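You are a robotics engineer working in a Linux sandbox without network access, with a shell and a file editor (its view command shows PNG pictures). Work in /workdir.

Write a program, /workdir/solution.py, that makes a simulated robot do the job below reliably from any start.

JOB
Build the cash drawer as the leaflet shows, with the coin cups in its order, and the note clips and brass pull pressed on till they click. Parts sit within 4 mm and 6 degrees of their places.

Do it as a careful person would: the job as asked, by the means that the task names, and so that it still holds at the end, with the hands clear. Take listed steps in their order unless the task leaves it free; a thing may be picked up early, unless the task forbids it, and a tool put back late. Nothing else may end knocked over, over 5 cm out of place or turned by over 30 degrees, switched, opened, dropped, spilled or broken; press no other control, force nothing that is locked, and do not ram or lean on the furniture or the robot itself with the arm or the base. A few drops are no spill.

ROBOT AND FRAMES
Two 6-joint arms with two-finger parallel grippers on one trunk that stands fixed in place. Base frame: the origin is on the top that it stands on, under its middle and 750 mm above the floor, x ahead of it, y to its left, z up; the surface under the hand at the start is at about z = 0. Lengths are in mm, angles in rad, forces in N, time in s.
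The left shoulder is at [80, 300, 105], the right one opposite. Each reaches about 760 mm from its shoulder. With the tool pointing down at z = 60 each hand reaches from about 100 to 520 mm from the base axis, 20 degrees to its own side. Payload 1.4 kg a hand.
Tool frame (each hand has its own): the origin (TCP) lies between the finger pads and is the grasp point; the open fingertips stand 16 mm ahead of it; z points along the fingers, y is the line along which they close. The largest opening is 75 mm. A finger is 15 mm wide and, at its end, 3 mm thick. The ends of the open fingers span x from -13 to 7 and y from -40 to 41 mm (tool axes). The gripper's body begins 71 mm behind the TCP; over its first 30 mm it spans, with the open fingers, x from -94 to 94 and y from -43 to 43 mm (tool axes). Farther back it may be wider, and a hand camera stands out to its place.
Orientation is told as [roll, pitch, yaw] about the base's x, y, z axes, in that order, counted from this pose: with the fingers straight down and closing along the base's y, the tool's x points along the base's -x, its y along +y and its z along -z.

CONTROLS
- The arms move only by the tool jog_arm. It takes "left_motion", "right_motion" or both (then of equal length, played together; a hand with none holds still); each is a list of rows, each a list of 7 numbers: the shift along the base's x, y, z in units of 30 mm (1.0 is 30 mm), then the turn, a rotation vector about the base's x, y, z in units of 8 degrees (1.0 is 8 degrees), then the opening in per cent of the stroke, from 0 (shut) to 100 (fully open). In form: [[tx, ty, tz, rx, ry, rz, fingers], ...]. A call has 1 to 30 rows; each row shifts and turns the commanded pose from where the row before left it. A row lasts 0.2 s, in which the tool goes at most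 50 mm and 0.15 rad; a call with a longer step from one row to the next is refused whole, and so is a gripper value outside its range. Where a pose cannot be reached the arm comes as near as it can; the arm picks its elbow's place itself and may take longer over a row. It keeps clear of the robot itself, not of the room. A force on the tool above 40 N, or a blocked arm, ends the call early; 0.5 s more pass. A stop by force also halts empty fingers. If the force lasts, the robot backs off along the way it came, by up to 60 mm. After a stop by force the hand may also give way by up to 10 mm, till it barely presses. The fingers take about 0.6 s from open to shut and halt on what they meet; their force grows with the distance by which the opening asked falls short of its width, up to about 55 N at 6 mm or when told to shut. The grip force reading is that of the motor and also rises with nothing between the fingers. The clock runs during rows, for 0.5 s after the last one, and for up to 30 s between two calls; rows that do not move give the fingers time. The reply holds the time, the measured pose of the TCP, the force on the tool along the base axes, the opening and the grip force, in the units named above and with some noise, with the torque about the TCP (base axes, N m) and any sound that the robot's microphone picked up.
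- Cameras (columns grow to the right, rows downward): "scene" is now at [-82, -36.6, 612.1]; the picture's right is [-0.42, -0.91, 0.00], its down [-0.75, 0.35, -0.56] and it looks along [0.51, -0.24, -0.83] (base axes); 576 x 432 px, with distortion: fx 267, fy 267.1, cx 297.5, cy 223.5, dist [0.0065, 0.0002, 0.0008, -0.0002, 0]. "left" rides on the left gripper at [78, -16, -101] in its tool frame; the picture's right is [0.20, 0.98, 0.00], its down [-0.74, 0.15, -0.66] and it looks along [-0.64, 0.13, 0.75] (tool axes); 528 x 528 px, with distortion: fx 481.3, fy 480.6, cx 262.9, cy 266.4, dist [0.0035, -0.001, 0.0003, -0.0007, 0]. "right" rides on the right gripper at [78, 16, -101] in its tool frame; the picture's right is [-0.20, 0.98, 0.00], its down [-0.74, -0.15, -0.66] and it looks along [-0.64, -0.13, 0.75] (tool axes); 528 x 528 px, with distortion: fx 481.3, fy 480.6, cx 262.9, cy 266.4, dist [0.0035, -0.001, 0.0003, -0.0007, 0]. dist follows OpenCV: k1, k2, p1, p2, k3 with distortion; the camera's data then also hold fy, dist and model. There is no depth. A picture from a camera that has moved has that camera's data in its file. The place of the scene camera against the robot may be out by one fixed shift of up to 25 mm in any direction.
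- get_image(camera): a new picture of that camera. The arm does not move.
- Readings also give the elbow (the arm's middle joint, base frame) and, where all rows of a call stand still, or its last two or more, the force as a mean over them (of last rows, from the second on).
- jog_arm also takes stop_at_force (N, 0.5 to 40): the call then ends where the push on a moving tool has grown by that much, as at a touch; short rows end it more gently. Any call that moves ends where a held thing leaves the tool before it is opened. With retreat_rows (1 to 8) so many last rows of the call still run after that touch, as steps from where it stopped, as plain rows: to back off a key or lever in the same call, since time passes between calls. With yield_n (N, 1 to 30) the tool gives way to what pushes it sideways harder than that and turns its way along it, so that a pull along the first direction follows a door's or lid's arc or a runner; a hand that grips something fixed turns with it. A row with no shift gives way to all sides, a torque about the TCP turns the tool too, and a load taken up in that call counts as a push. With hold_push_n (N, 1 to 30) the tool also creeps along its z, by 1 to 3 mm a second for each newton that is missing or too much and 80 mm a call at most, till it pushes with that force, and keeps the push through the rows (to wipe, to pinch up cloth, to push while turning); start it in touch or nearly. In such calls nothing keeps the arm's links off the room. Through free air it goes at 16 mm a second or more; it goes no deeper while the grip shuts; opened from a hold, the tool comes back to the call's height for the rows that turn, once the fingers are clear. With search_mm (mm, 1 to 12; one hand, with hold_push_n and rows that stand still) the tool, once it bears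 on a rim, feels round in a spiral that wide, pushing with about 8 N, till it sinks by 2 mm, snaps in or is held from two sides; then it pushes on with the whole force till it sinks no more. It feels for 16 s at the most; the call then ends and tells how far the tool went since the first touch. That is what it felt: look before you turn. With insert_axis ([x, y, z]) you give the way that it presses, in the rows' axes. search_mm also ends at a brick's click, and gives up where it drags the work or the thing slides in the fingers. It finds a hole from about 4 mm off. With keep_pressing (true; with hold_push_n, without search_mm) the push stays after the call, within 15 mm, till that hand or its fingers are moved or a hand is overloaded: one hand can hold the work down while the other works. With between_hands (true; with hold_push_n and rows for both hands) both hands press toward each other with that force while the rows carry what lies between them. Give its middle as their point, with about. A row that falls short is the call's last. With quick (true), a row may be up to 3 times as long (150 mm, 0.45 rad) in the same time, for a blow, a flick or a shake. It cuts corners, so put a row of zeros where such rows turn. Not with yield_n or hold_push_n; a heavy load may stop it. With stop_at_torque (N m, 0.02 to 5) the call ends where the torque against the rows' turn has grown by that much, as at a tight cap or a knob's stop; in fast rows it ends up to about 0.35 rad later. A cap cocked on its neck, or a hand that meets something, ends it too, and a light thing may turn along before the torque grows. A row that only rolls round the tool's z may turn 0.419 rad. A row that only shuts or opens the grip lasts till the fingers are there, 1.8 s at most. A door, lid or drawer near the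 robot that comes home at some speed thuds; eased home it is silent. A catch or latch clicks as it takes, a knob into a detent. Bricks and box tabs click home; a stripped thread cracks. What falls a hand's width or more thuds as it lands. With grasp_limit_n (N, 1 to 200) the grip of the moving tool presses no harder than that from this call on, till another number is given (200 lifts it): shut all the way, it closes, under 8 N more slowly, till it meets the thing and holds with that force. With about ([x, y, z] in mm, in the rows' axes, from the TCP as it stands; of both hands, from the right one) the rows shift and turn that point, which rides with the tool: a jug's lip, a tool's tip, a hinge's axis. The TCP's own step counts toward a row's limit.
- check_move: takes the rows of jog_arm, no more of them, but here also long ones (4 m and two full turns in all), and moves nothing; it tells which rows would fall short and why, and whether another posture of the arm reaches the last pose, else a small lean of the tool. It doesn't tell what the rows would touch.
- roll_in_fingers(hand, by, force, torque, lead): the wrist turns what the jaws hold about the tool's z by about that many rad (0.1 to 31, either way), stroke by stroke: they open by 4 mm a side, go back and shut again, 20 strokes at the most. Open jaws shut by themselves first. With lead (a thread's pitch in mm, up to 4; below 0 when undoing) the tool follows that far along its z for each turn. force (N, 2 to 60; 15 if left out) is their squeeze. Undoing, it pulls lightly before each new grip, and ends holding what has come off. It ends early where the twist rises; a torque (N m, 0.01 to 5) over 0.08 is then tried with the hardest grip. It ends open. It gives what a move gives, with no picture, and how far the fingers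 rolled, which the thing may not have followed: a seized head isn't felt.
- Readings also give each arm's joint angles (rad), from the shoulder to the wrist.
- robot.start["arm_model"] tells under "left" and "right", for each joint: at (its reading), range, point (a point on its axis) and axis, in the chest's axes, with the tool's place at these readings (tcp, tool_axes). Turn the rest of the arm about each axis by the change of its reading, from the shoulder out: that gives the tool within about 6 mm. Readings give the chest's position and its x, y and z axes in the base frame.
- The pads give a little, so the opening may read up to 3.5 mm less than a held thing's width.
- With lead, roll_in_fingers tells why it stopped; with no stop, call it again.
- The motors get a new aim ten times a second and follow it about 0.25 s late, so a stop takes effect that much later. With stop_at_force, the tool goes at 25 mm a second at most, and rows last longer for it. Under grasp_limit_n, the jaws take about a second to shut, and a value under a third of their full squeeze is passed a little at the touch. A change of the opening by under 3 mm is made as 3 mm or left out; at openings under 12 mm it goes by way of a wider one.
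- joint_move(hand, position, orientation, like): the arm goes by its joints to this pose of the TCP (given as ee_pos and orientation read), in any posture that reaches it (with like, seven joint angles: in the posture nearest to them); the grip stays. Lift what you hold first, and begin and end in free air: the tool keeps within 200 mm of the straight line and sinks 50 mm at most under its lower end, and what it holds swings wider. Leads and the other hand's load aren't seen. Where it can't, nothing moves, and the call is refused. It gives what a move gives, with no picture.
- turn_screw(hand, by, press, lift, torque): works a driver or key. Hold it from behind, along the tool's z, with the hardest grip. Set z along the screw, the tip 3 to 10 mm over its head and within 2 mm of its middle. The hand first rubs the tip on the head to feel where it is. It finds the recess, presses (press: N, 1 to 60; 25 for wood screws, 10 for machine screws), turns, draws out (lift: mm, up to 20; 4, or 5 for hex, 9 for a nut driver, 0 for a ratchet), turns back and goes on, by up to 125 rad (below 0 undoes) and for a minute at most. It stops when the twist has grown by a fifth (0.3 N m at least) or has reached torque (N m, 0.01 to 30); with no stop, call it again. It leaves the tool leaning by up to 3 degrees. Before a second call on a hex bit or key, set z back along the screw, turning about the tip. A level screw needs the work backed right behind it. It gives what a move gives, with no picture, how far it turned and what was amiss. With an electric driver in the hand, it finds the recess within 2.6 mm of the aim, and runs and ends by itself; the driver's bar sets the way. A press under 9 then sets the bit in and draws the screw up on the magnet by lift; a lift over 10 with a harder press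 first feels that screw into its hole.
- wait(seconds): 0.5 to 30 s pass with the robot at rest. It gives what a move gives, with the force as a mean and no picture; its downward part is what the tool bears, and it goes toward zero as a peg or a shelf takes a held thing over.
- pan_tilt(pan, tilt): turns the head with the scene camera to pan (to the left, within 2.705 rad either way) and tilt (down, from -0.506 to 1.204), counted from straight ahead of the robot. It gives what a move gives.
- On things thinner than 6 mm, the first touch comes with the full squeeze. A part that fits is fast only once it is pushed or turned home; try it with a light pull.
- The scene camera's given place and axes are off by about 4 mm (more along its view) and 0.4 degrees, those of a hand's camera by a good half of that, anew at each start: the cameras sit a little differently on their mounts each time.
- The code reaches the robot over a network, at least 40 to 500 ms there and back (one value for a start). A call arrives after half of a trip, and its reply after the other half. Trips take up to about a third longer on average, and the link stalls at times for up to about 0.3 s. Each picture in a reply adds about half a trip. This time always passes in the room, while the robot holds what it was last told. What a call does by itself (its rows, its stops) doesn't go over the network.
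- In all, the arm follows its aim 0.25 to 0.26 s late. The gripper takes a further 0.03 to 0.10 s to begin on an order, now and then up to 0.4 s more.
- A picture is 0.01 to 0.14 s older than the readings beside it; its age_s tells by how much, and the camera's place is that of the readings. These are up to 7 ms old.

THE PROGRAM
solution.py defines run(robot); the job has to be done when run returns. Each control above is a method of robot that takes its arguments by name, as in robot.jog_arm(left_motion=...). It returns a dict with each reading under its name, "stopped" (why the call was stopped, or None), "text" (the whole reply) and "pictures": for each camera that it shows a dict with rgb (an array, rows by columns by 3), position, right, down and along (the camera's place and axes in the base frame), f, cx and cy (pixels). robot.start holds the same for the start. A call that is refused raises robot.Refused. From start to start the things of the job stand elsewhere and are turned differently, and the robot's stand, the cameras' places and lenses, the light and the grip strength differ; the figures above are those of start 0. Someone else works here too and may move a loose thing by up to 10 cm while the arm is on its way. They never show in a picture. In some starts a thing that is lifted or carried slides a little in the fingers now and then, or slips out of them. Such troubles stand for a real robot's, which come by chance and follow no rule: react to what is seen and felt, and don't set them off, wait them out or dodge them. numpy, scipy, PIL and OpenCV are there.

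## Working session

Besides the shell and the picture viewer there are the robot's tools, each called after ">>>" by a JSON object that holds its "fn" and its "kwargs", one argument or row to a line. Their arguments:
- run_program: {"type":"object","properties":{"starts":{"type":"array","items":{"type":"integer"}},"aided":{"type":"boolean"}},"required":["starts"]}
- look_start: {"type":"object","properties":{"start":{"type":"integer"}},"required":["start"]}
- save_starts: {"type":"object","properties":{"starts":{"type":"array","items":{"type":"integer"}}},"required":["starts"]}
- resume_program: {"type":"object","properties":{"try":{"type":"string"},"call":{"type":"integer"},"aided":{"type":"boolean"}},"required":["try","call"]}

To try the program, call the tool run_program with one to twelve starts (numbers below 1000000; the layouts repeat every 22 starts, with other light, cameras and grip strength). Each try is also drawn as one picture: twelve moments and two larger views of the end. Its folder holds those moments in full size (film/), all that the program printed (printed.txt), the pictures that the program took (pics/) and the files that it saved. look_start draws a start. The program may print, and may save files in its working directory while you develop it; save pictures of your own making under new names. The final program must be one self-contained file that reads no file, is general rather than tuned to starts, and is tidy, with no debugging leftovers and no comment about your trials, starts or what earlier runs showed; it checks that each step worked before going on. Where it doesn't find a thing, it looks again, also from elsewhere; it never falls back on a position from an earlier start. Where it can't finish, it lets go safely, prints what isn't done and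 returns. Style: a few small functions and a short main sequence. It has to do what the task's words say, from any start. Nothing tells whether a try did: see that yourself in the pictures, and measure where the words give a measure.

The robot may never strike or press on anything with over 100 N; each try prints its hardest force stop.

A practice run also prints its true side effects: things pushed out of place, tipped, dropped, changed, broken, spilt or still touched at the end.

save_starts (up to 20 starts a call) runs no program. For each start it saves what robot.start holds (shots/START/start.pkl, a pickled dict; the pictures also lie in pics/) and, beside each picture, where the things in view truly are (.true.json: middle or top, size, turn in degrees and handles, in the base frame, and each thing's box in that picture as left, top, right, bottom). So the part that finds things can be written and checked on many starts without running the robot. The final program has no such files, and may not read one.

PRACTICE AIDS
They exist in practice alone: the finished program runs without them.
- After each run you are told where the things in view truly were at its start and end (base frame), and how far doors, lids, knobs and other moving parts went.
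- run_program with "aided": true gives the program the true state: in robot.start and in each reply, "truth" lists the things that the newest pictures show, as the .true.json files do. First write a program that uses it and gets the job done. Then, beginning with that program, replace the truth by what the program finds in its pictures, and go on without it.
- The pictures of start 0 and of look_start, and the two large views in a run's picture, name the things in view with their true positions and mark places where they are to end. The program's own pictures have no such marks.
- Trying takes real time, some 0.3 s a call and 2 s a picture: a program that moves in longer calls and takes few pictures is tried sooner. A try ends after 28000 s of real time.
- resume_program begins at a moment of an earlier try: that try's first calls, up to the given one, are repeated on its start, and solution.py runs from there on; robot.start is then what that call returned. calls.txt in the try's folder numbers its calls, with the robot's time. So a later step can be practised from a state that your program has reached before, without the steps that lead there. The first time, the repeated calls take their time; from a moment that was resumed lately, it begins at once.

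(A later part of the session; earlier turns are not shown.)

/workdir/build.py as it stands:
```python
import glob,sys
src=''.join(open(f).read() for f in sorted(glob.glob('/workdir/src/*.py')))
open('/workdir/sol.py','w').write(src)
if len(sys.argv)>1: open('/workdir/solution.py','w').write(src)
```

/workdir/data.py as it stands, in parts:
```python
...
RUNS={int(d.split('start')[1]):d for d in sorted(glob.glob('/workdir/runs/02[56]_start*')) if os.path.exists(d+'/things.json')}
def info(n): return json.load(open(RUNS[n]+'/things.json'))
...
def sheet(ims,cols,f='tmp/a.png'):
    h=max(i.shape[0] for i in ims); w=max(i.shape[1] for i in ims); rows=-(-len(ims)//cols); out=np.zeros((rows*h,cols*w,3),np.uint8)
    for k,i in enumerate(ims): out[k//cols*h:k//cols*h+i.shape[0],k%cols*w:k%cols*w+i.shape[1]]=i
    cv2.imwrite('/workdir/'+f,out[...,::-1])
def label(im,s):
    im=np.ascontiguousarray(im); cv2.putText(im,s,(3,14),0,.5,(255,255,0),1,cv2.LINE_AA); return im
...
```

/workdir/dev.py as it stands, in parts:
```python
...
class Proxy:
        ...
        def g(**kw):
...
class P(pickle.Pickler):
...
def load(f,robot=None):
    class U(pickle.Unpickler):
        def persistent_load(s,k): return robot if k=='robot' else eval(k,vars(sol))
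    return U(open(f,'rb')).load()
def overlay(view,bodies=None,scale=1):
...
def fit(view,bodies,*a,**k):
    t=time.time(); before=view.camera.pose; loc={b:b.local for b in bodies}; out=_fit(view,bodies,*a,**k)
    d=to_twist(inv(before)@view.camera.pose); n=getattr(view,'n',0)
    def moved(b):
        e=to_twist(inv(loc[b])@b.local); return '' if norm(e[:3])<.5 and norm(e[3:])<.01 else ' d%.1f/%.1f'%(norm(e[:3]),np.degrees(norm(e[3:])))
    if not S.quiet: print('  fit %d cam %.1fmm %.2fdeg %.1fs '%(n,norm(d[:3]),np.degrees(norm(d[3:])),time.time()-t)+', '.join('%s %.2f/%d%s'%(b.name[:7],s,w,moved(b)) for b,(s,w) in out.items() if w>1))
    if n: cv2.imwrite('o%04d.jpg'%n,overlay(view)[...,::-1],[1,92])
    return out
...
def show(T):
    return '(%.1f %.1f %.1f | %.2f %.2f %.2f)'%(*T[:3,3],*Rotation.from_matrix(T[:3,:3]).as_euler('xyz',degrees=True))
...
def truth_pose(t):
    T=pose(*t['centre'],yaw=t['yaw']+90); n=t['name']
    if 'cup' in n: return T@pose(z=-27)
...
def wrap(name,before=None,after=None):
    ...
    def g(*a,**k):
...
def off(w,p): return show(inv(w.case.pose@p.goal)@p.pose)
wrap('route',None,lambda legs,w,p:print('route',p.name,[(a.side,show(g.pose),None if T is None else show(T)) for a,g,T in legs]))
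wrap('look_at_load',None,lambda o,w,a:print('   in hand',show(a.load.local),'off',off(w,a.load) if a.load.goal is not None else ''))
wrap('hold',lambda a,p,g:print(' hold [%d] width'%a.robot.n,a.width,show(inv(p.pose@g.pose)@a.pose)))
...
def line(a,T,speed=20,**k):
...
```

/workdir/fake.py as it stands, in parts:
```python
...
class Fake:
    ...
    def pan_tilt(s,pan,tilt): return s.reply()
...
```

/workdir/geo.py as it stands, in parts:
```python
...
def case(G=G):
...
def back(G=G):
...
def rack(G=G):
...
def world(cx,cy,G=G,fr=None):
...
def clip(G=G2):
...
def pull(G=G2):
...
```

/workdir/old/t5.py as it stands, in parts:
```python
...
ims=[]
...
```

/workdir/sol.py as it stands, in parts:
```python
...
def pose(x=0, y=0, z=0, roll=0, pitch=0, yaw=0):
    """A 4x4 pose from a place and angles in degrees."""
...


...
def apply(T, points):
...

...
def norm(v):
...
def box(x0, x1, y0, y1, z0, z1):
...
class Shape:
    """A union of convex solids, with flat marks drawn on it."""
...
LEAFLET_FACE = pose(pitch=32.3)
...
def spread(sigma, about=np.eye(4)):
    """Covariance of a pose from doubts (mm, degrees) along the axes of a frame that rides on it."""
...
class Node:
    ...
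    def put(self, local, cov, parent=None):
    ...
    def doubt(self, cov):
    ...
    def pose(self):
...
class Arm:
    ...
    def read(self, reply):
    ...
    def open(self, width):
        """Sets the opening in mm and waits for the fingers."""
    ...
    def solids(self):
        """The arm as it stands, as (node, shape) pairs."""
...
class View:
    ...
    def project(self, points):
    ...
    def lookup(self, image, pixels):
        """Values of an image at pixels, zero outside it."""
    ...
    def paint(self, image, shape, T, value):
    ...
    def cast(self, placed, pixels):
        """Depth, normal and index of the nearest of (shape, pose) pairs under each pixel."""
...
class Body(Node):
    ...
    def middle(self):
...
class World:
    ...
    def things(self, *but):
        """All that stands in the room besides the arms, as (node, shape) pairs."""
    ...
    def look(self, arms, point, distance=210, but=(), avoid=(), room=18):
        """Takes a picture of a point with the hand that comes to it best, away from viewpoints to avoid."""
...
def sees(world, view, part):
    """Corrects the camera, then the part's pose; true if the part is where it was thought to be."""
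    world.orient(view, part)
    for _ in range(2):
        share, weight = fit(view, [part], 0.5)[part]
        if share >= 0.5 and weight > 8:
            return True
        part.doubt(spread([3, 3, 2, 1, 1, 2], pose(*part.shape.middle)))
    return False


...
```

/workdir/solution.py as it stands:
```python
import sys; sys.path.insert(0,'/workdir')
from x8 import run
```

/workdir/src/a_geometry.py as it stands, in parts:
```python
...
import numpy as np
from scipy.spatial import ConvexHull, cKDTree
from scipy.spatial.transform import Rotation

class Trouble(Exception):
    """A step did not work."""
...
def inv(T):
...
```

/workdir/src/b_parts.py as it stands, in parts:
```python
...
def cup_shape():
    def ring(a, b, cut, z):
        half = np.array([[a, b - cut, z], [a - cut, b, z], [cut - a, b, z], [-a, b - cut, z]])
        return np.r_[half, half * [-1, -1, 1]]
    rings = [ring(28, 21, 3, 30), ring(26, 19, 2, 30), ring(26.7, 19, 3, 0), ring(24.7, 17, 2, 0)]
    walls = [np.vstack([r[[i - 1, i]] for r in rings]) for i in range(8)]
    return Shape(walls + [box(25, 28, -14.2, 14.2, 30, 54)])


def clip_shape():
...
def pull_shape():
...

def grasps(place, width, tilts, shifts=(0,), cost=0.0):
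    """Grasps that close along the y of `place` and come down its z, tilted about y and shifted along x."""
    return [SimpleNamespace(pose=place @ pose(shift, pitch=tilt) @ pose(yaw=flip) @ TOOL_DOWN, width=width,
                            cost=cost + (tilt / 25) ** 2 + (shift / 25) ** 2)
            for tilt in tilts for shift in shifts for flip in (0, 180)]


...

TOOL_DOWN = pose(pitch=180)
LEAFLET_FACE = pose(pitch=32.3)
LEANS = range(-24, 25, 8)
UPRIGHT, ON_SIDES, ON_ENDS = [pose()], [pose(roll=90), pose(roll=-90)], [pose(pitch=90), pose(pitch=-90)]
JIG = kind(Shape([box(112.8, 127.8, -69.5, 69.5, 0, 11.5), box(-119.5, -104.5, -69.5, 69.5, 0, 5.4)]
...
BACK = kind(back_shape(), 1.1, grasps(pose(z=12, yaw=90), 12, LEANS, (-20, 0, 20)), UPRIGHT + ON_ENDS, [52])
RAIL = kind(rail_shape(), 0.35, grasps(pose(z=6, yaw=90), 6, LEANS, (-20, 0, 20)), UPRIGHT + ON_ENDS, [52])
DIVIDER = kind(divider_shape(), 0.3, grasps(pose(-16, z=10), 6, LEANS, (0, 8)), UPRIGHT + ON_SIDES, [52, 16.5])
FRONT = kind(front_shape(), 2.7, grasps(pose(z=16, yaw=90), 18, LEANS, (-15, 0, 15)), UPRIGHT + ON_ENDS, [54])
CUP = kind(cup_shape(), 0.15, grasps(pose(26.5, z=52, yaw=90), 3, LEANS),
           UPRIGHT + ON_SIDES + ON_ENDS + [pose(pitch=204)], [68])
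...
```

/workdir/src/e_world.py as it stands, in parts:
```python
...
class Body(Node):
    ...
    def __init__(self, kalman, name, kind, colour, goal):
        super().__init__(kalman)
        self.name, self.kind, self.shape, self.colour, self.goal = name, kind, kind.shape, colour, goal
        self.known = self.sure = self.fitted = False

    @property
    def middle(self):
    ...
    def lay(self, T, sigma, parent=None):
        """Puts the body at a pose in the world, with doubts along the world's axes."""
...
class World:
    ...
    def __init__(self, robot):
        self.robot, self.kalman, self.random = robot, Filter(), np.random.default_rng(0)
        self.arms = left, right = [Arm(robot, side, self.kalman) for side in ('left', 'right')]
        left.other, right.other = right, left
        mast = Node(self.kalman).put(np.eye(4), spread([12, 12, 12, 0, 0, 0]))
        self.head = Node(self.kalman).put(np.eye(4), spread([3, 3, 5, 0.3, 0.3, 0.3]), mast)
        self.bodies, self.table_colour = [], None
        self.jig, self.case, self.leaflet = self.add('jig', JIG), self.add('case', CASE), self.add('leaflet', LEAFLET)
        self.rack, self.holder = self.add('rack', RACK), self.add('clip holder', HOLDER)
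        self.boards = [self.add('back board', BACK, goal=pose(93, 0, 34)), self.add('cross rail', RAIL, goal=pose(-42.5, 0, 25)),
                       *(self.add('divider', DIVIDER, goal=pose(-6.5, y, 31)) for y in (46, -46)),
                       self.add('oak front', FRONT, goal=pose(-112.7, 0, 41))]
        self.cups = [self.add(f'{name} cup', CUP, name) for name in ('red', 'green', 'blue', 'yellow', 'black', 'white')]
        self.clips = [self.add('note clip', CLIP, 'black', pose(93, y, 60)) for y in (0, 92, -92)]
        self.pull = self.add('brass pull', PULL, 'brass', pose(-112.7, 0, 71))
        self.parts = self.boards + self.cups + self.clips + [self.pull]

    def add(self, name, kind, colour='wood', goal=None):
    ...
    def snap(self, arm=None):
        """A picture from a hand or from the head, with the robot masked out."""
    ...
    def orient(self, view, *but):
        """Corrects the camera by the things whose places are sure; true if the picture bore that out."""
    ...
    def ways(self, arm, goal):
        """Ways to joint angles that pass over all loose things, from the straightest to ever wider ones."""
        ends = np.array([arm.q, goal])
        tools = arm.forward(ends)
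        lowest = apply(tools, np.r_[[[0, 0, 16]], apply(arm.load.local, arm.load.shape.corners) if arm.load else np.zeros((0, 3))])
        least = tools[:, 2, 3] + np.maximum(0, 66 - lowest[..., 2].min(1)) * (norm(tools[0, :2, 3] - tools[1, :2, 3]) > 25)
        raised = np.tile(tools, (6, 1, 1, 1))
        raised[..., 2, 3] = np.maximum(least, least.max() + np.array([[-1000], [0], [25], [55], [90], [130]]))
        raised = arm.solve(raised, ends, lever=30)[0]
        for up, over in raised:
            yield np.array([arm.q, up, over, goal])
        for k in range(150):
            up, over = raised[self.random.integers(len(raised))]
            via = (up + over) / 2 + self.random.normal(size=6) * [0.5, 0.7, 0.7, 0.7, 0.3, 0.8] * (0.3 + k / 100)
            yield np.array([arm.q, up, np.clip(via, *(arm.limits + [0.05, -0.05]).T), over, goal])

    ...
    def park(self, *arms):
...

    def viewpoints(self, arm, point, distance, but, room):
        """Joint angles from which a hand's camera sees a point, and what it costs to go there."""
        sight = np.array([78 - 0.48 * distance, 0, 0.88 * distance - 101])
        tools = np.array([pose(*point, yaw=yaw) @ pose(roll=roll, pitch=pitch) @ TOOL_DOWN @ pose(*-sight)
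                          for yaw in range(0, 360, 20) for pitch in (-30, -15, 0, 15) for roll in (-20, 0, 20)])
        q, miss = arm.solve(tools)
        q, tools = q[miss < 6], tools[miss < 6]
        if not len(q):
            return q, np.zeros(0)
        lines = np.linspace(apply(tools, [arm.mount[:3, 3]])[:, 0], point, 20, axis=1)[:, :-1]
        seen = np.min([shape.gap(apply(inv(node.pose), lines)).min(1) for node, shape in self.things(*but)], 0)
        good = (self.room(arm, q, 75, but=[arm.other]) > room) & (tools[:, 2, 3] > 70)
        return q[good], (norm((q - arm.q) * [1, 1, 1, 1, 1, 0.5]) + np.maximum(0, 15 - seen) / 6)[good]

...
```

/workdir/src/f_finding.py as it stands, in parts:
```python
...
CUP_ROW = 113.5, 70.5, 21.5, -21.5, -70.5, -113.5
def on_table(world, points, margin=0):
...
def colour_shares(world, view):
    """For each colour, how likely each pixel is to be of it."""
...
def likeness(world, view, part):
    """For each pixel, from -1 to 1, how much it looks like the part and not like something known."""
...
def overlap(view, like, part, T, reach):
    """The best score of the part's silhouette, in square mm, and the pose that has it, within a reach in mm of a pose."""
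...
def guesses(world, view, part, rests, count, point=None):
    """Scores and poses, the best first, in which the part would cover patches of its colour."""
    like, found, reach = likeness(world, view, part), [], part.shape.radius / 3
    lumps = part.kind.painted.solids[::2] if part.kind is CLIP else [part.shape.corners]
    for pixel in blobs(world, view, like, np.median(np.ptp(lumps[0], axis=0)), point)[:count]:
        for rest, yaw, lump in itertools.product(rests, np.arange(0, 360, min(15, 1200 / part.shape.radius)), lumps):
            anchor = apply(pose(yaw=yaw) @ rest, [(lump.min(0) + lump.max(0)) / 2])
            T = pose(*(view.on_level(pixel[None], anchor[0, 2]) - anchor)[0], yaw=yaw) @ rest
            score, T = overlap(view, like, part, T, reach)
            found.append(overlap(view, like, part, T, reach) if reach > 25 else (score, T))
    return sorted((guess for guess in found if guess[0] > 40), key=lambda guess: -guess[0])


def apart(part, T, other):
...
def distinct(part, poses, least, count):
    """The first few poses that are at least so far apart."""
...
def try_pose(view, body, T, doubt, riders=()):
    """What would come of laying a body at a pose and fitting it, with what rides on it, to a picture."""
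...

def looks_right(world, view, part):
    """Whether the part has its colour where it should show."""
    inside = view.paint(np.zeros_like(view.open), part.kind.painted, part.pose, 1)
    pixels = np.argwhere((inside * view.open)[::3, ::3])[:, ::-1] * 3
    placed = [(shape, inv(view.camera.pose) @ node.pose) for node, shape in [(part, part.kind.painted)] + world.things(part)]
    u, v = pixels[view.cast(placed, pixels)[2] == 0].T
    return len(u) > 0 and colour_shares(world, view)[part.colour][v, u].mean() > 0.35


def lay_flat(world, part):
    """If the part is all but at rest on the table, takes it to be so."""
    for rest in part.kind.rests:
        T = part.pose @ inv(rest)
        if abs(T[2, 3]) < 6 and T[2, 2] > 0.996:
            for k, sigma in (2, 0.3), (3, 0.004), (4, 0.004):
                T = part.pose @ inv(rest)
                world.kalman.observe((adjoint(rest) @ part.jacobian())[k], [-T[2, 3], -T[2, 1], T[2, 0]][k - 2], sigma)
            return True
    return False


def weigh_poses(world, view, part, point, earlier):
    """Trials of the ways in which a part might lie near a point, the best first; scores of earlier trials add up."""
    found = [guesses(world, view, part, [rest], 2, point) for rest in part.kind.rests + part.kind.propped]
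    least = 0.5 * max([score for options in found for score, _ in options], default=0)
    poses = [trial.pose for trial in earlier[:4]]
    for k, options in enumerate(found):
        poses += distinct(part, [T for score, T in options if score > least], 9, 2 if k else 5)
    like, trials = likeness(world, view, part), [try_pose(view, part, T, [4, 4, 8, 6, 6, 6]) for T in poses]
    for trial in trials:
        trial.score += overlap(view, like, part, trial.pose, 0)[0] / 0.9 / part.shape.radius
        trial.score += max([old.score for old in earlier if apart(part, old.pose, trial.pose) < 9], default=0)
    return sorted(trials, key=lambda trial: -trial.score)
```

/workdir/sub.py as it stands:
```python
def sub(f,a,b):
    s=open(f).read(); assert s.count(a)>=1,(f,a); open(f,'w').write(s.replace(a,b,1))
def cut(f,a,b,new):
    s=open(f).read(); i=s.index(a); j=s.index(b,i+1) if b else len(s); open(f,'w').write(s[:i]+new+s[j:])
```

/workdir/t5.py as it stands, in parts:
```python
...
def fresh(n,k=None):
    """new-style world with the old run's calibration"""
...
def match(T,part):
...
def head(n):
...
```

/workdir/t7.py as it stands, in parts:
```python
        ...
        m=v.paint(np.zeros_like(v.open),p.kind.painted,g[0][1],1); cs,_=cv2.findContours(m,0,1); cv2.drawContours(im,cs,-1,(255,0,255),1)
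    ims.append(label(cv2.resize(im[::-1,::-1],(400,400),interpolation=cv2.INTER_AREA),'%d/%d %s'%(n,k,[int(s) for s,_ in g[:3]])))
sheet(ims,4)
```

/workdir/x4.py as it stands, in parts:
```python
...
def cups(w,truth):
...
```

View /workdir/tmp/a.png

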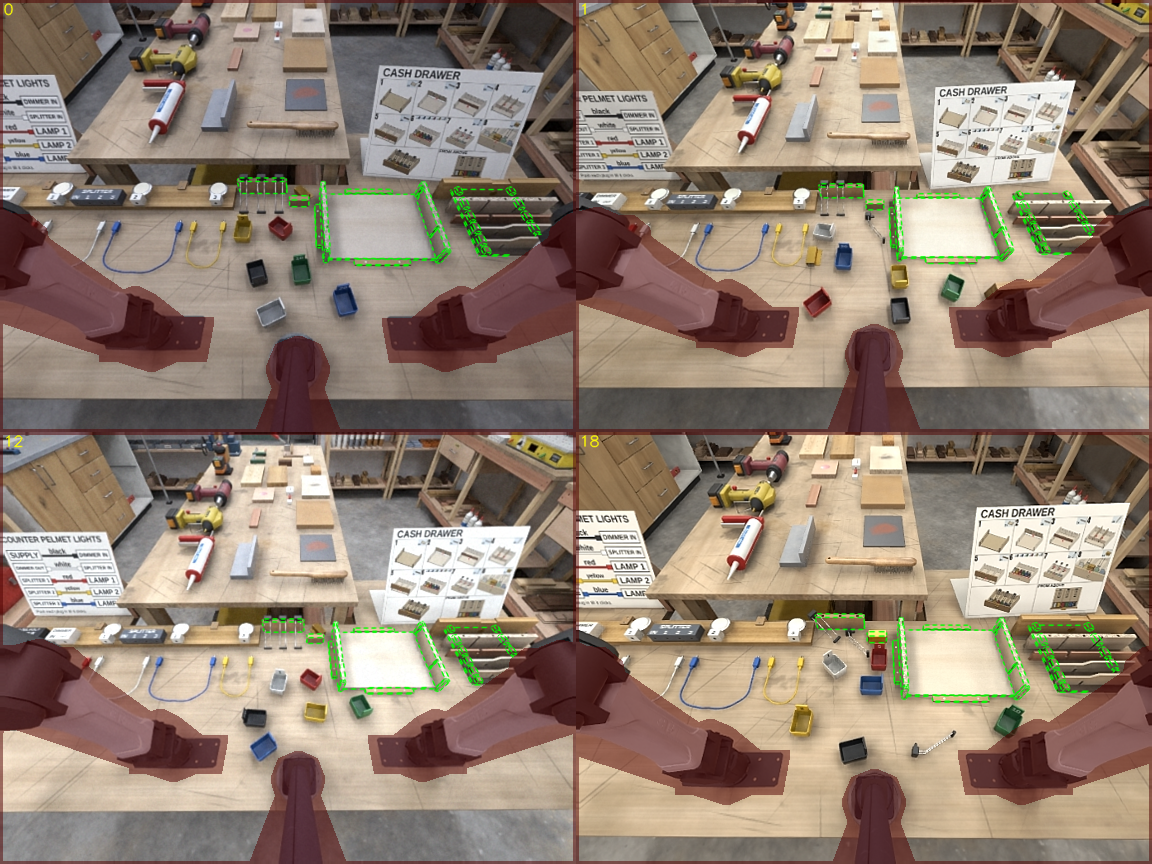

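```bash
cd /workdir && cp -r src old/src_1430 && python - <<'E'
from sub import *
f='src/b_parts.py'
sub(f,"    return Shape(walls + [box(25, 28, -14.2, 14.2, 30, 54)])","    return Shape(walls + [np.r_[rings[3], ring(24.7, 17, 2, 2)], box(25, 28, -14.2, 14.2, 30, 54)])")
cut(f,"def grasps(","TOOL_DOWN =",'''def grasps(place, width, tilts, shifts=(0,), back=0, cost=0.0, presses=True):
    """Grasps that close along the y of `place` and come down its z, tilted about y, shifted along x and drawn back."""
    return [SimpleNamespace(pose=place @ pose(shift, pitch=tilt) @ pose(z=back, yaw=flip) @ TOOL_DOWN, width=width,
                            cost=cost + (shift / 25) ** 2, presses=presses)
            for tilt in tilts for shift in shifts for flip in (0, 180)]


def kind(shape, weight=0.0, holds=(), rests=(), stops=(0,), propped=(), painted=None, clicks=False):
    """A sort of thing.

    rests: the ways it can lie on the table, the upright one first; propped: ways it may lie on something.
    stops: the heights over its place at which it meets the drawer when off its line.
    painted: how many of its solids bear its colour.
    """
    rests = [pose(z=-apply(rest, shape.corners)[:, 2].min()) @ rest for rest in rests]
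    return SimpleNamespace(shape=shape, weight=weight, grasps=holds, rests=rests, stops=stops, entry=stops[0],
                           propped=list(propped), painted=Shape(shape.solids[:painted]), clicks=clicks)


''')
cut(f,"CUP = kind(","HAND = ",'''CUP = kind(cup_shape(), 0.15, grasps(pose(26.5, z=52, yaw=90), 3, LEANS) + grasps(pose(26.5, z=42, yaw=90), 3, SLANTS, back=14),
           UPRIGHT + ON_SIDES + ON_ENDS + [pose(pitch=204)], [68])
CLIP = kind(clip_shape(), 0.15, grasps(pose(z=19), 25.6, range(-40, 33, 8))
            + grasps(pose(z=14, yaw=90), 13, SLANTS, back=15.5, cost=1, presses=False),
            [pose(pitch=25.7)] + ON_SIDES + [pose(pitch=219)], [10.4], [pose(z=50)], painted=3, clicks=True)
PULL = kind(pull_shape(), 0.4,
            grasps(pose(z=5, yaw=90), 23.2, range(-40, 41, 8), (-12, 0, 12)) + grasps(pose(-5, z=4), 50, LEANS, cost=2),
            UPRIGHT + ON_ENDS[:1] + [pose(pitch=180), pose(pitch=-53)] + ON_SIDES, [21.3, 16.3], [pose(z=32)], clicks=True)

''')
sub(f,"LEANS = range(-24, 25, 8)\n","LEANS, SLANTS = range(-24, 25, 8), (-58, -52, -45, -38, -32, 32, 38, 45, 52, 58)\n")

f='src/e_world.py'
cut(f,"        self.boards = [","        self.parts =",'''        self.boards = [self.add('back board', BACK, goal=pose(93, 0, 34)), self.add('cross rail', RAIL, goal=pose(-42.5, 0, 25)),
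                       *(self.add('divider', DIVIDER, goal=pose(-6.5, y, 31)) for y in (46, -46)),
                       self.add('oak front', FRONT, goal=pose(-112.7, 0, 41))]
        self.cups = [self.add(f'{name} cup', CUP, name) for name in ('red', 'green', 'blue', 'yellow', 'black', 'white')]
        self.clips = [self.add('note clip', CLIP, 'black', pose(93, y, 60)) for y in (0, 92, -92)]
        self.pull = self.add('brass pull', PULL, 'brass', pose(-112.7, 0, 71))
''')
sub(f,"self.bodies, self.table_colour = [], None","self.bodies, self.overview, self.table_colour = [], None, None")
sub(f,"np.maximum(0, 66 - lowest","np.maximum(0, 76 - lowest")
sub(f,"(tools[:, 2, 3] > 70)","(tools[:, 2, 3] > 92)")
sub(f,"        self.known = self.sure = self.fitted = False\n","        self.known = self.sure = self.fitted = False\n        self.failed = []\n")
sub(f,"    def viewpoints(",'''    def look_from_above(self, pan=0.0):
        """Takes the arms out of the way and a picture with the head."""
        self.park()
        self.robot.pan_tilt(pan=pan, tilt=0.95)
        self.overview = self.snap()
        if self.jig.sure:
            self.orient(self.overview)
        return self.overview

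    def viewpoints(''')

f='src/f_finding.py'
sub(f,"min(15, 1200 / part.shape.radius)","max(5, 480 / part.shape.radius)")
cut(f,"def weigh_poses(",None,'''def weigh_poses(world, view, part, point, earlier):
    """Trials of the ways in which a part might lie near a point, the best first."""
    found = [guesses(world, view, part, [rest], 2, point) for rest in part.kind.rests + part.kind.propped]
    least = 0.5 * max([score for options in found for score, _ in options], default=0)
    poses = list(earlier)
    for options in found:
        poses += distinct(part, [T for score, T in options if score > least], 9, 4)
    tilt = min(6, 400 / part.shape.radius)
    trials = [try_pose(view, part, T, [4, 4, 6, tilt, tilt, 6]) for T in poses]
    best = distinct(part, [trial.pose for trial in sorted(trials, key=lambda trial: -trial.score)], 9, 3)
    trials += [try_pose(view, part, T @ turn, [3, 3, 3, tilt, tilt, 3]) for T in best for turn in (pose(), pose(yaw=180))]
    like = likeness(world, view, part)
    for trial in trials:
        trial.score += overlap(view, like, part, trial.pose, 0)[0] / 0.9 / part.shape.radius
        trial.score += 6 * (trial.pose[2, 2] > 0.98) - 3 * max(0, -4 - apply(trial.pose, part.shape.corners)[:, 2].min())
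    return sorted(trials, key=lambda trial: -trial.score)
''')
E
python build.py && cat > t6.py <<'E'
from t5 import *
from scipy.optimize import linear_sum_assignment
def cups_known(n):
    T=[t for t in info(n)['things'] if 'cup' in t['name']]; hw,hv=head(n); sh=colour_shares(hw,hv)
    M=np.array([[sh[c.colour][hv.paint(np.zeros_like(hv.open),CUP.shape,truth_pose(t),1)>0].mean() for c in hw.cups] for t in T])
    for i,j in zip(*linear_sum_assignment(-M)): T[i]['colour']=hw.cups[j].colour
    return [t for t in T if 'colour' in t],hw.table_colour
def job(n):
    rows=[]; ims=[]; T=None
    for k,t in info(n)['looks']:
        if not SEL(n,k,t): continue
        w,arm,ow=fresh(n,k); v=w.snap(arm); w.orient(v)
        if T is None: T,tc=cups_known(n)
        w.table_colour=tc; p=w.clips[0] if 'clip' in t['name'] else w.pull if 'pull' in t['name'] else w.boards[-1]
        for c in T:
            b=[b for b in w.cups if b.colour==c['colour']][0]
            if 'cup' in t['name'] and norm(np.subtract(c['centre'],t['centre']))<5: p=b
            elif 'cup' not in t['name']: b.lay(truth_pose(c),[2,2,.1,0,0,1])
        t0=time.time(); tr=weigh_poses(w,v,p,np.array(t['centre'],float),[])
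        if not tr: print(n,k,p.name,'NONE'); continue
        b=tr[0]; p.lay(b.start,b.doubt); fit(v,[p],0); lr=looks_right(w,v,p); flat=lay_flat(w,p); d,a=match(info(n)['things'],p)
        second=[x for x in tr if apart(p,x.pose,b.pose)>9]; mg=b.score-(second[0].score if second else 0); tilt=np.degrees(np.arccos(p.pose[2,2]))
        bad=norm(d)>10 or min(abs(a),180-abs(a) if tilt>60 else 999)>8
        if bad or mg<10 or not lr or b.share<.6 or 'SEL' in os.environ:
            print(n,k,p.name[:9],'BAD' if bad else 'ok','%.2f/%d score %d margin %d'%(b.share,b.weight,b.score,mg),'' if lr else 'COLOUR','flat' if flat else '',d.round(0),'a%.0f t%.0f n%d %.1fs'%(a,tilt,len(tr),time.time()-t0),flush=True)
            u=v.project(np.array([t['centre']],float))[0].astype(int); r=125; u=527-np.clip(u,r,528-r)
            if bad: ims.append(label(overlay(v,[p])[u[1]-r:u[1]+r,u[0]-r:u[0]+r],'%d/%d %s'%(n,k,p.name)))
        rows.append((bad,mg,b.share))
    return rows,ims
SEL=eval(os.environ.get('SEL','lambda n,k,t:True'))
import multiprocessing as mp
cv2.setNumThreads(0)
out=mp.Pool(2).map(job,sorted(RUNS),1); rows=sum([o[0] for o in out],[]); ims=sum([o[1] for o in out],[])
print(len(rows),'bad',sum(r[0] for r in rows)); 
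if ims: sheet(ims[:15],5)
E
python - <<'E'
from sub import *
sub('/workdir/dev.py',"wrap('route',None,lambda legs,w,p:print('route',p.name,[(a.side,show(g.pose),None if T is None else show(T)) for a,g,T in legs]))\n","")
E
time python t6.py 2>&1 | tail -50
```

```text
1 34 oak front ok 0.79/119 score 122 margin 1  flat [-2. -2. -0.] a-0 t0 n18 5.9s
2 37 note clip BAD 0.53/20 score 11 margin 5   [ 95. -21.  25.] a165 t4 n17 3.5s
2 45 note clip BAD 0.62/18 score 8 margin 0 COLOUR  [ 55. 113. -18.] a128 t85 n18 3.1s
2 49 yellow cu BAD 0.69/71 score 90 margin 8  flat [-7.  7. -0.] a1 t0 n30 3.2s
6 45 black cup ok 0.76/68 score 72 margin 2  flat [-0.  2.  0.] a-1 t0 n30 3.7s
8 36 black cup BAD 0.58/25 score 52 margin 0   [-172.  205.    0.] a-38 t89 n30 3.2s
7 46 white cup ok 0.78/95 score 110 margin 6  flat [ 0.  0. -0.] a1 t0 n30 3.1s
8 46 note clip ok 0.78/61 score 40 margin 1   [ 2.  1. -0.] a-2 t2 n26 3.6s
11 42 brass pul ok 0.83/40 score 42 margin 2   [ 2. -0. -0.] a0 t1 n25 1.9s
12 43 red cup BAD 0.76/81 score 111 margin 6  flat [ 73. -18.  -0.] a-118 t0 n30 2.5s
12 45 note clip ok 0.74/65 score 37 margin 2   [ 2.  0. -1.] a-1 t1 n26 3.9s
12 47 white cup ok 0.72/103 score 104 margin 7  flat [ 0. -0.  0.] a0 t0 n30 3.2s
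13 42 brass pul ok 0.84/59 score 74 margin 7   [ 1. -1. -1.] a1 t13 n29 2.4s
13 48 note clip ok 0.83/64 score 42 margin 1   [ 2. -0. -2.] a1 t1 n26 3.8s
17 38 brass pul ok 0.74/88 score 85 margin 1   [ 1.  0. -1.] a-178 t174 n24 2.0s
17 40 white cup BAD 0.64/19 score 27 margin 0   [-35.  23.  -4.] a162 t85 n29 2.6s
17 48 blue cup ok 0.72/82 score 102 margin 4  flat [-4.  2.  0.] a-1 t1 n30 2.9s
105 bad 6
real	3m3.957s
user	5m45.583s
sys	0m1.728s
```

View /workdir/tmp/a.png

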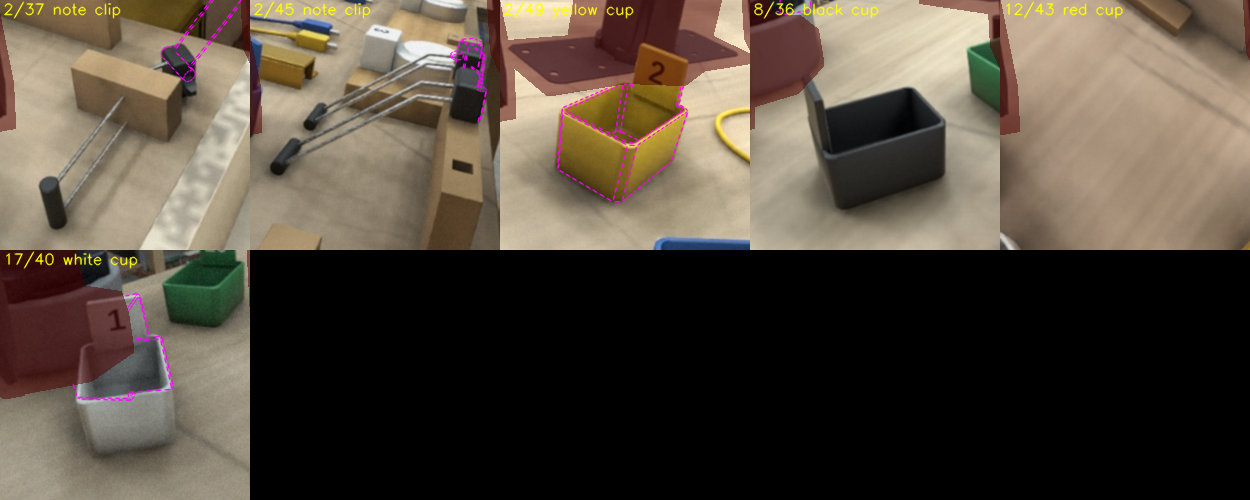

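```bash
cd /workdir && cat >> src/f_finding.py <<'E'


def sees(world, view, part):
    """Corrects the camera, then the part's pose; true if the part is where it was thought to be."""
    world.orient(view, part)
    for slack in 1, 2, 0:
        share, weight = fit(view, [part], 0.5)[part]
        if share >= 0.5 and weight > 8:
            return True
        part.doubt(spread(slack * np.array([3, 3, 2, 1, 1, 2]), pose(*part.shape.middle)))
    return False


def look_at(world, part, point, eyes):
    """A picture of the part's surroundings from a new side."""
    view = world.look(world.arms, point, 190 + part.shape.radius * 0.8, [part], eyes)
    eyes.append(view.camera.pose[:3, 3])
    return view


def confirm(world, part):
    """Whether the part still lies where it is thought to, and the same way round."""
    eyes = []
    for _ in range(2):
        before, view = part.middle, look_at(world, part, part.middle, eyes)
        if sees(world, view, part) and looks_right(world, view, part) and norm(part.middle - before) < 15:
            same, turned = (try_pose(view, part, part.pose @ pose(yaw=yaw), [2, 2, 1, 1, 1, 1]) for yaw in (0, 180))
            return turned.score < same.score * 1.1
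    return False


def examine(world, part, point):
    """Looks near a point from several sides, till one way for the part to lie there clearly leads."""
    eyes, votes, earlier, misses = [], [], [], 0
    while len(votes) < 5 and misses < 2:
        view = look_at(world, part, point, eyes)
        world.orient(view, part)
        trials = [trial for trial in weigh_poses(world, view, part, point, earlier) if trial.share > 0.5 and trial.weight > 12]
        if not trials or not looks_right(world, view, part, trials[0].pose):
            misses += 1
            continue
        best = trials[0]
        rival = max([trial.score for trial in trials if apart(part, trial.pose, best.pose) > 10], default=0)
        votes.append((best.pose, min(best.score - rival + 3, 25)))
        lead = sum(margin if apart(part, T, best.pose) < 12 else -margin / 2 for T, margin in votes)
        if lead > (20 if part.kind is CUP else 26) - 5 * max(0, len(votes) - 2):
            part.lay(best.start, best.doubt)
            fit(view, [part], 0)
            lay_flat(world, part)
            return True
        point, earlier = apply(best.pose, [part.shape.middle])[0], distinct(part, [trial.pose for trial in trials], 10, 3)
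    return False


def leads(world, part, last):
    """Points at which a part might be: what the head sees, where it was last, then what the hands see all over the table."""
    def spots(view, count):
        found = guesses(world, view, part, part.kind.rests[:2], count + 2)
        if last is not None:
            found.sort(key=lambda guess: -guess[0] / (1 + norm(guess[1][:3, 3] - last) / 300))
        return [apply(T, [part.shape.middle])[0] for T in distinct(part, [T for _, T in found], 1.3 * part.shape.radius + 20, count)]
    yield from spots(world.look_from_above(), 2)
    if last is not None:
        yield last
    grid = np.array([[x, y, 15] for x in (330, 170, 450, 30) for y in range(-560, 561, 160)])
    grid = grid[on_table(world, grid)]
    for point in grid[np.argsort(norm(grid - ([250, 0, 0] if last is None else last)))]:
        try:
            view = world.look(world.arms, point, 300)
        except Trouble:
            continue
        world.orient(view)
        for spot in spots(view, 2):
            trials = weigh_poses(world, view, part, spot, [])
            if trials and trials[0].share > 0.55 and trials[0].score > 15 and looks_right(world, view, part, trials[0].pose):
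                yield apply(trials[0].pose, [part.shape.middle])[0]


def find(world, part, last=None):
    """Searches the table for a part that has no known place."""
    part.known = part.sure = False
    for point in leads(world, part, last):
        try:
            if examine(world, part, point):
                part.sure, part.failed = True, []
                return
        except Trouble:
            continue
    raise Trouble('it is nowhere to be seen')


def locate(world, part):
    """Makes sure of a part's place."""
    if not part.known:
        find(world, part)
    elif not confirm(world, part):
        find(world, part, part.middle * [1, 1, 0] + [0, 0, min(part.middle[2], 45)])
    part.sure = True


def has_moved(world, view, part):
    """Whether the place of a part is in view but lacks its colour."""
    pixels = showing(world, view, part, part.pose)
    return part.colour != 'wood' and len(pixels) > 12 and not looks_right(world, view, part)


def spot_fixed(world, body, anchors, doubt, riders=()):
    """Finds a big fixed thing with the head, trying from each of some poses."""
    for pan in 0, -0.45, 0.45:
        view = world.look_from_above(pan)
        best = max((try_pose(view, body, T, doubt, riders) for T in anchors), key=lambda trial: trial.score)
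        if best.share > 0.5 and best.weight > 40:
            body.lay(best.start, doubt)
            return fit(view, [body, *riders], 0)
    raise Trouble(f'the {body.name} is not to be seen')


def find_station(world):
    """Finds the jig with the case, and beside it the rack, the holder and the leaflet."""
    world.case.put(pose(), spread([0.3, 0.3, 0.01, 0, 0, 0.05]), world.jig)
    world.rack.put(pose(21, -345), spread([3, 3, 0.01, 0, 0, 0.5]), world.jig)
    world.holder.put(pose(127, 315), spread([3, 3, 0.01, 0, 0, 0.5]), world.jig)
    for part, seat in zip(world.boards, (pose(28, 0, 32), pose(-14, 0, 23), *(pose(x, 0, 29, yaw=-90) for x in (-52, -90)), pose(80, 0, 41))):
        part.put(seat, spread([2, 2, 0.3, 1, 1, 0.5]), world.rack)
    for part, seat in zip(world.clips + [world.pull], (pose(0, 0, 50), pose(0, 50, 50), pose(0, -50, 50), pose(-50, -107, 30))):
        part.put(seat, spread([1, 1, 1.5, 1, 1, 2]), world.holder)
    riders = [world.case, world.rack, world.holder, *world.boards]
    support = spot_fixed(world, world.jig, [pose(330, y) for y in range(-320, 161, 60)], [35, 30, 0.01, 0, 0, 3], riders)
    for body in [world.jig, *riders, *world.clips, world.pull]:
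        body.known, body.sure = True, body in (world.jig, *riders[:3]) or support.get(body, [0])[0] > 0.6
    spot_fixed(world, world.leaflet, [world.jig.pose @ pose(185, y) for y in range(-340, -130, 40)], [15, 20, 0.01, 0, 0, 5])


def read_leaflet(world):
    """Puts the cups in the order of the leaflet's view from above, and gives each its place."""
    eyes, colours = [], [cup.colour for cup in world.cups]
    for _ in range(5):
        view = look_at(world, world.leaflet, apply(world.leaflet.pose @ LEAFLET_FACE, [[-20, -99, 45]])[0], eyes)
        world.leaflet.doubt(spread([3, 3, 1, 1, 1, 1]))
        if not sees(world, view, world.leaflet):
            continue
        shares, readings = colour_shares(world, view), []
        for dy, dz in itertools.product(range(-6, 7, 2), repeat=2):
            patches = [box(0, 0, -3, 3, -4, 4) + [0, -99 + 0.288 * y + dy, 27 + dz] for y in CUP_ROW]
            pixels = view.project(apply(world.leaflet.pose @ LEAFLET_FACE, patches))
            match = np.array([view.lookup(shares[colour] * view.open, pixels).mean(1) for colour in colours]).T
            order = linear_sum_assignment(-match)[1]
            readings.append((np.sqrt(match[range(6), order]).mean(), list(order)))
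        clearness, order = max(readings)
        if clearness > 0.7:
            world.cups = [world.cups[k] for k in order]
            for cup, y in zip(world.cups, CUP_ROW):
                cup.goal = pose(-74.5, y, 8)
            return
    raise Trouble('the leaflet cannot be read')
E
python - <<'E'
from sub import *
f='src/f_finding.py'
cut(f,"def looks_right(","def lay_flat",'''def showing(world, view, part, T):
    """Pixels at which the part's colour should show if it has a pose."""
    inside = view.paint(np.zeros_like(view.open), part.kind.painted, T, 1)
    pixels = np.argwhere((inside * view.open)[::2, ::2])[:, ::-1] * 2
    placed = [(part.kind.painted, T)] + [(shape, node.pose) for node, shape in world.things(part)]
    return pixels[view.cast([(shape, inv(view.camera.pose) @ T) for shape, T in placed], pixels)[2] == 0]


def looks_right(world, view, part, T=None):
    """Whether the part has its colour where it should show."""
    u, v = showing(world, view, part, part.pose if T is None else T).T
    return len(u) > 0 and colour_shares(world, view)[part.colour][v, u].mean() > 0.35


''')
sub('src/a_geometry.py',"from scipy.spatial import ConvexHull, cKDTree\n","from scipy.optimize import linear_sum_assignment\nfrom scipy.spatial import ConvexHull\n")
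E
cat > t8.py <<'E'
from t5 import *
# station search on head pictures
def job(n):
    w,_,ow=fresh(n); old,_=load(glob.glob(RUNS[n]+'/ck*.pkl')[0]); type(w.robot).pan_tilt=lambda *a,**k:0
    tp=sol.try_pose; log=[]
    def f(*a,**k): r=tp(*a,**k); log.append(r); return r
    sol.try_pose=f; t=time.time()
    try: find_station(w)
    except Trouble as e: print(n,e); 
    sol.try_pose=tp
    print(n,'%.0fs'%(time.time()-t),show(inv(old.case.pose)@w.case.pose),' '.join('%.2f/%d'%(r.share,r.weight) for r in sorted(log[:9],key=lambda r:-r.score)[:4]),[int(b.sure) for b in w.boards],'leaf',show(inv(w.jig.pose)@w.leaflet.pose),' '.join('%.2f/%d'%(r.share,r.weight) for r in sorted(log[9:],key=lambda r:-r.score)[:3]))
    out=[]
    for p in w.cups:
        s=next(leads(w,p,None)); out.append(int(min(norm(s-t['centre']) for t in info(n)['things'] if 'cup' in t['name'])))
    print('   cups',out,flush=True)
    return label(overlay(w.overview,[b for b in w.bodies if b.known])[30:330,100:],str(n))
import multiprocessing as mp
cv2.setNumThreads(0)
sheet(mp.Pool(2).map(job,sorted(RUNS),1),3)
E
python build.py; time python t8.py
```

```text
1 2s (2.6 -18.8 0.0 | 0.00 0.00 0.00) 0.78/161 0.78/161 0.78/161 0.78/161 [1, 1, 1, 1, 1] leaf (176.7 -195.7 0.0 | 0.00 0.00 4.90) 0.78/101 0.79/100 0.79/100
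   cups [28, 18, 21, 19, 17, 20]
0 3s (11.0 15.9 0.0 | 0.00 0.00 -0.06) 0.81/193 0.81/192 0.81/193 0.82/186 [1, 1, 1, 1, 1] leaf (176.5 -208.0 0.0 | 0.00 0.00 -5.89) 0.78/98 0.77/98 0.77/98
   cups [20, 24, 22, 22, 636, 20]
2 3s (14.1 0.8 0.0 | 0.00 0.00 0.33) 0.82/200 0.81/200 0.82/199 0.81/200 [1, 1, 1, 1, 1] leaf (167.8 -248.5 0.0 | 0.00 0.00 1.48) 0.76/117 0.76/116 0.76/115
   cups [11, 14, 24, 13, 676, 15]
8 3s (-1.1 -19.2 0.0 | 0.00 0.00 -0.49) 0.82/187 0.81/185 0.82/184 0.81/185 [1, 1, 1, 1, 1] leaf (179.1 -202.3 0.0 | 0.00 0.00 3.16) 0.79/99 0.79/98 0.78/97
   cups [18, 18, 19, 15, 17, 17]
6 2s (4.5 -22.4 0.0 | 0.00 0.00 0.19) 0.79/172 0.79/172 0.79/171 0.79/171 [1, 1, 1, 1, 1] leaf (163.1 -209.8 0.0 | 0.00 0.00 2.02) 0.77/98 0.77/98 0.77/97
7 2s (-2.9 33.3 0.0 | 0.00 0.00 0.38) 0.82/153 0.82/152 0.81/152 0.81/152 [1, 1, 1, 1, 1] leaf (194.7 -251.1 0.0 | 0.00 0.00 -1.90) 0.78/98 0.78/97 0.78/97
11 3s (8.1 38.0 0.0 | 0.00 0.00 0.61) 0.81/209 0.81/208 0.81/209 0.81/208 [1, 1, 1, 1, 1] leaf (160.1 -295.0 0.0 | 0.00 0.00 0.96) 0.77/105 0.77/105 0.77/104
   cups [36, 36, 36, 39, 38, 400]
12 2s (11.0 -20.4 0.0 | 0.00 0.00 0.23) 0.79/142 0.79/140 0.79/140 0.80/135 [1, 1, 1, 1, 1] leaf (159.3 -251.0 0.0 | 0.00 0.00 0.75) 0.75/83 0.75/81 0.75/80
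   cups [14, 34, 26, 30, 29, 30]
13 3s (3.3 -0.6 0.0 | 0.00 0.00 -0.21) 0.80/179 0.81/177 0.79/178 0.79/177 [1, 1, 1, 1, 1] leaf (175.0 -274.2 0.0 | 0.00 0.00 2.75) 0.78/103 0.78/102 0.78/102
   cups [7, 4, 16, 5, 13, 7]
14 3s (10.5 8.2 0.0 | 0.00 0.00 -0.08) 0.82/188 0.81/188 0.82/187 0.82/186 [1, 1, 1, 1, 1] leaf (159.7 -256.2 0.0 | 0.00 0.00 1.12) 0.79/95 0.79/94 0.79/94
   cups [17, 14, 14, 20, 575, 16]
17 3s (7.0 20.2 0.0 | 0.00 0.00 0.24) 0.83/222 0.83/221 0.83/221 0.83/221 [1, 1, 1, 1, 1] leaf (174.5 -269.2 0.0 | 0.00 0.00 -0.23) 0.79/114 0.79/114 0.79/112
   cups [21, 22, 22, 21, 32, 21]
18 3s (3.6 32.8 0.0 | 0.00 0.00 0.05) 0.82/192 0.83/187 0.82/188 0.83/185 [1, 1, 1, 1, 1] leaf (179.6 -280.8 0.0 | 0.00 0.00 3.68) 0.79/104 0.79/104 0.79/101
   cups [32, 33, 33, 36, 38, 32]multiprocessing.pool.RemoteTraceback: 
"""
Traceback (most recent call last):
  File "/workdir/t8.py", line 14, in job
    s=next(leads(w,p,None)); out.append(int(min(norm(s-t['centre']) for t in info(n)['things'] if 'cup' in t['name'])))
  File "/workdir/sol.py", line 1202, in leads
    view = world.look(world.arms, point, 300)
  File "/workdir/sol.py", line 972, in look
    self.travel(arm, q)
    ~~~~~~~~~~~^^^^^^^^
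  File "/workdir/dev.py", line 139, in travel
    try: return _travel(w,a,goal,**k)
                ~~~~~~~^^^^^^^^^^^^^^
  File "/workdir/sol.py", line 926, in travel
    return arm.follow(way[1:], 36 if arm.load else 44, free=True)
           ~~~~~~~~~~^^^^^^^^^^^^^^^^^^^^^^^^^^^^^^^^^^^^^^^^^^^^
  File "/workdir/dev.py", line 100, in follow
    try: out=_follow(a,way,speed,force,still,free)
             ~~~~~~~^^^^^^^^^^^^^^^^^^^^^^^^^^^^^^
  File "/workdir/sol.py", line 478, in follow
    self.send(self.evened(commands + commands[-1:] * still))
    ~~~~~~~~~^^^^^^^^^^^^^^^^^^^^^^^^^^^^^^^^^^^^^^^^^^^^^^^
  File "/workdir/sol.py", line 449, in send
    reply = self.robot.jog_arm(**{self.side + '_motion': rows.tolist()}, **options)
            ^^^^^^^^^^^^^^^^^^
AttributeError: 'R' object has no attribute 'jog_arm'
"""

The above exception was the direct cause of the following exception:

Traceback (most recent call last):
  File "/workdir/t8.py", line 19, in <module>
    sheet(mp.Pool(2).map(job,sorted(RUNS),1),3)
          ~~~~~~~~~~~~~~^^^^^^^^^^^^^^^^^^^^
AttributeError: 'R' object has no attribute 'jog_arm'

real	0m32.790s
user	1m2.120s
sys	0m0.806s
```

```bash
cd /workdir && python - <<'E'
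from sub import *
f='src/f_finding.py'
cut(f,"    def spots(view, count):","        try:\n            view = world.look",'''    def spots(view, count):
        found = guesses(world, view, part, part.kind.rests[:2], count + 3)
        found.sort(key=lambda guess: -guess[0] / (1 + (norm(guess[1][:3, 3] - centre) / 300) ** 2))
        return [apply(T, [part.shape.middle])[0] for T in distinct(part, [T for _, T in found], 1.3 * part.shape.radius + 20, count)]
    centre = np.array([220, 0, 0]) if last is None else last
    yield from spots(world.look_from_above(), 3)
    if last is not None:
        yield last
    grid = np.array([[x, y, 15] for x in (330, 170, 450, 30) for y in range(-560, 561, 160)])
    grid = grid[on_table(world, grid)]
    for point in grid[np.argsort(norm(grid - centre))]:
''')
sub(f,"            body.lay(best.start, doubt)\n            return fit","            body.lay(best.pose, doubt)\n            return fit")
sub(f,"[pose(330, y) for y in range(-320, 161, 60)], [35, 30, 0.01, 0, 0, 3]","[pose(330, y) for y in range(-320, 161, 60)], [40, 40, 0.01, 0, 0, 3]")
s=open('t8.py').read()
i=s.index("    print(n,'%.0fs'"); j=s.index("import multi")
s=s[:i]+'''    out=[]; T=info(n)['things']; d=w.case.pose[:3,3]-old.case.pose[:3,3]; ims=[]
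    def first(p,key):
        o=[]
        try:
            for s in leads(w,p,None): t=min([t for t in T if key in t['name']],key=lambda t:norm(s-d-t['centre'])); o.append((int(norm(s-d-t['centre'])),t))
        except AttributeError: pass
        out.append(p.name[:3]+str([k for k,t in o]))
        for k,t in o:
            if k<35 and key=='cup': p.lay(pose(*d)@truth_pose(t),[1,1,1,0,0,1]); break
        if not o or o[0][0]>35: ims.append(label(np.repeat((likeness(w,w.overview,p)[150:380,60:540,None]*127+128).astype(np.uint8),3,2),'%d %s'%(n,p.name))); ims.append(w.overview.rgb[150:380,60:540])
    for p in w.cups: first(p,'cup')
    if all(abs(t['centre'][2]-23)>2 for t in T if 'pull' in t['name']): w.pull.known=False; first(w.pull,'pull')
    if any(t['centre'][2]<30 for t in T if 'clip' in t['name']): w.clips[0].known=False; first(w.clips[0],'clip')
    if n==1: w.boards[-1].known=False; first(w.boards[-1],'front')
    print(n,*out,flush=True); return ims
import multiprocessing as mp
cv2.setNumThreads(0)
sheet(sum(mp.Pool(2).map(job,sorted(RUNS),1),[])[:16],4)
'''
open('t8.py','w').write(s)
E
python build.py; time python t8.py
```

```text
0 red[12] gre[7] blu[5] yel[4] bla[4, 649, 575] whi[2, 76] bra[316, 10]
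1 red[14] gre[0] blu[5] yel[0] bla[1, 403] whi[3, 443] bra[4, 300, 307] not[421, 354, 741] oak[589, 589, 644]
2 red[3] gre[0] blu[11] yel[10] bla[7, 437, 736] whi[1] bra[187, 9, 183] not[412, 766, 776]
6 red[3] gre[0] blu[0] yel[] bla[12, 657, 404] whi[3, 630, 538] not[459, 873, 866]
7 red[11] gre[12] blu[19] yel[6] bla[7, 413] whi[12, 535] bra[4]
8 red[2] gre[3] blu[12] yel[5] bla[13, 774, 409] whi[4] not[456, 833, 816]
11 red[2] gre[1] blu[4] yel[10] bla[4, 415] whi[14, 410] not[391, 841, 55]
12 red[11] gre[12] blu[13] yel[12] bla[11, 465] whi[9, 438] bra[345, 7]
13 red[4] gre[1] blu[13] yel[4, 216] bla[11, 405] whi[4] bra[3, 360]
14 red[5] gre[2] blu[1] yel[8] bla[10, 405] whi[4, 371] bra[159, 7] not[403, 803, 437]
17 red[2] gre[0] blu[1] yel[4] bla[14, 513, 515] whi[0, 684] bra[458, 9]
18 red[4] gre[2] blu[2] yel[11] bla[12, 442] whi[6] not[409, 707, 720]
real	0m57.028s
user	1m47.462s
sys	0m0.902s
```

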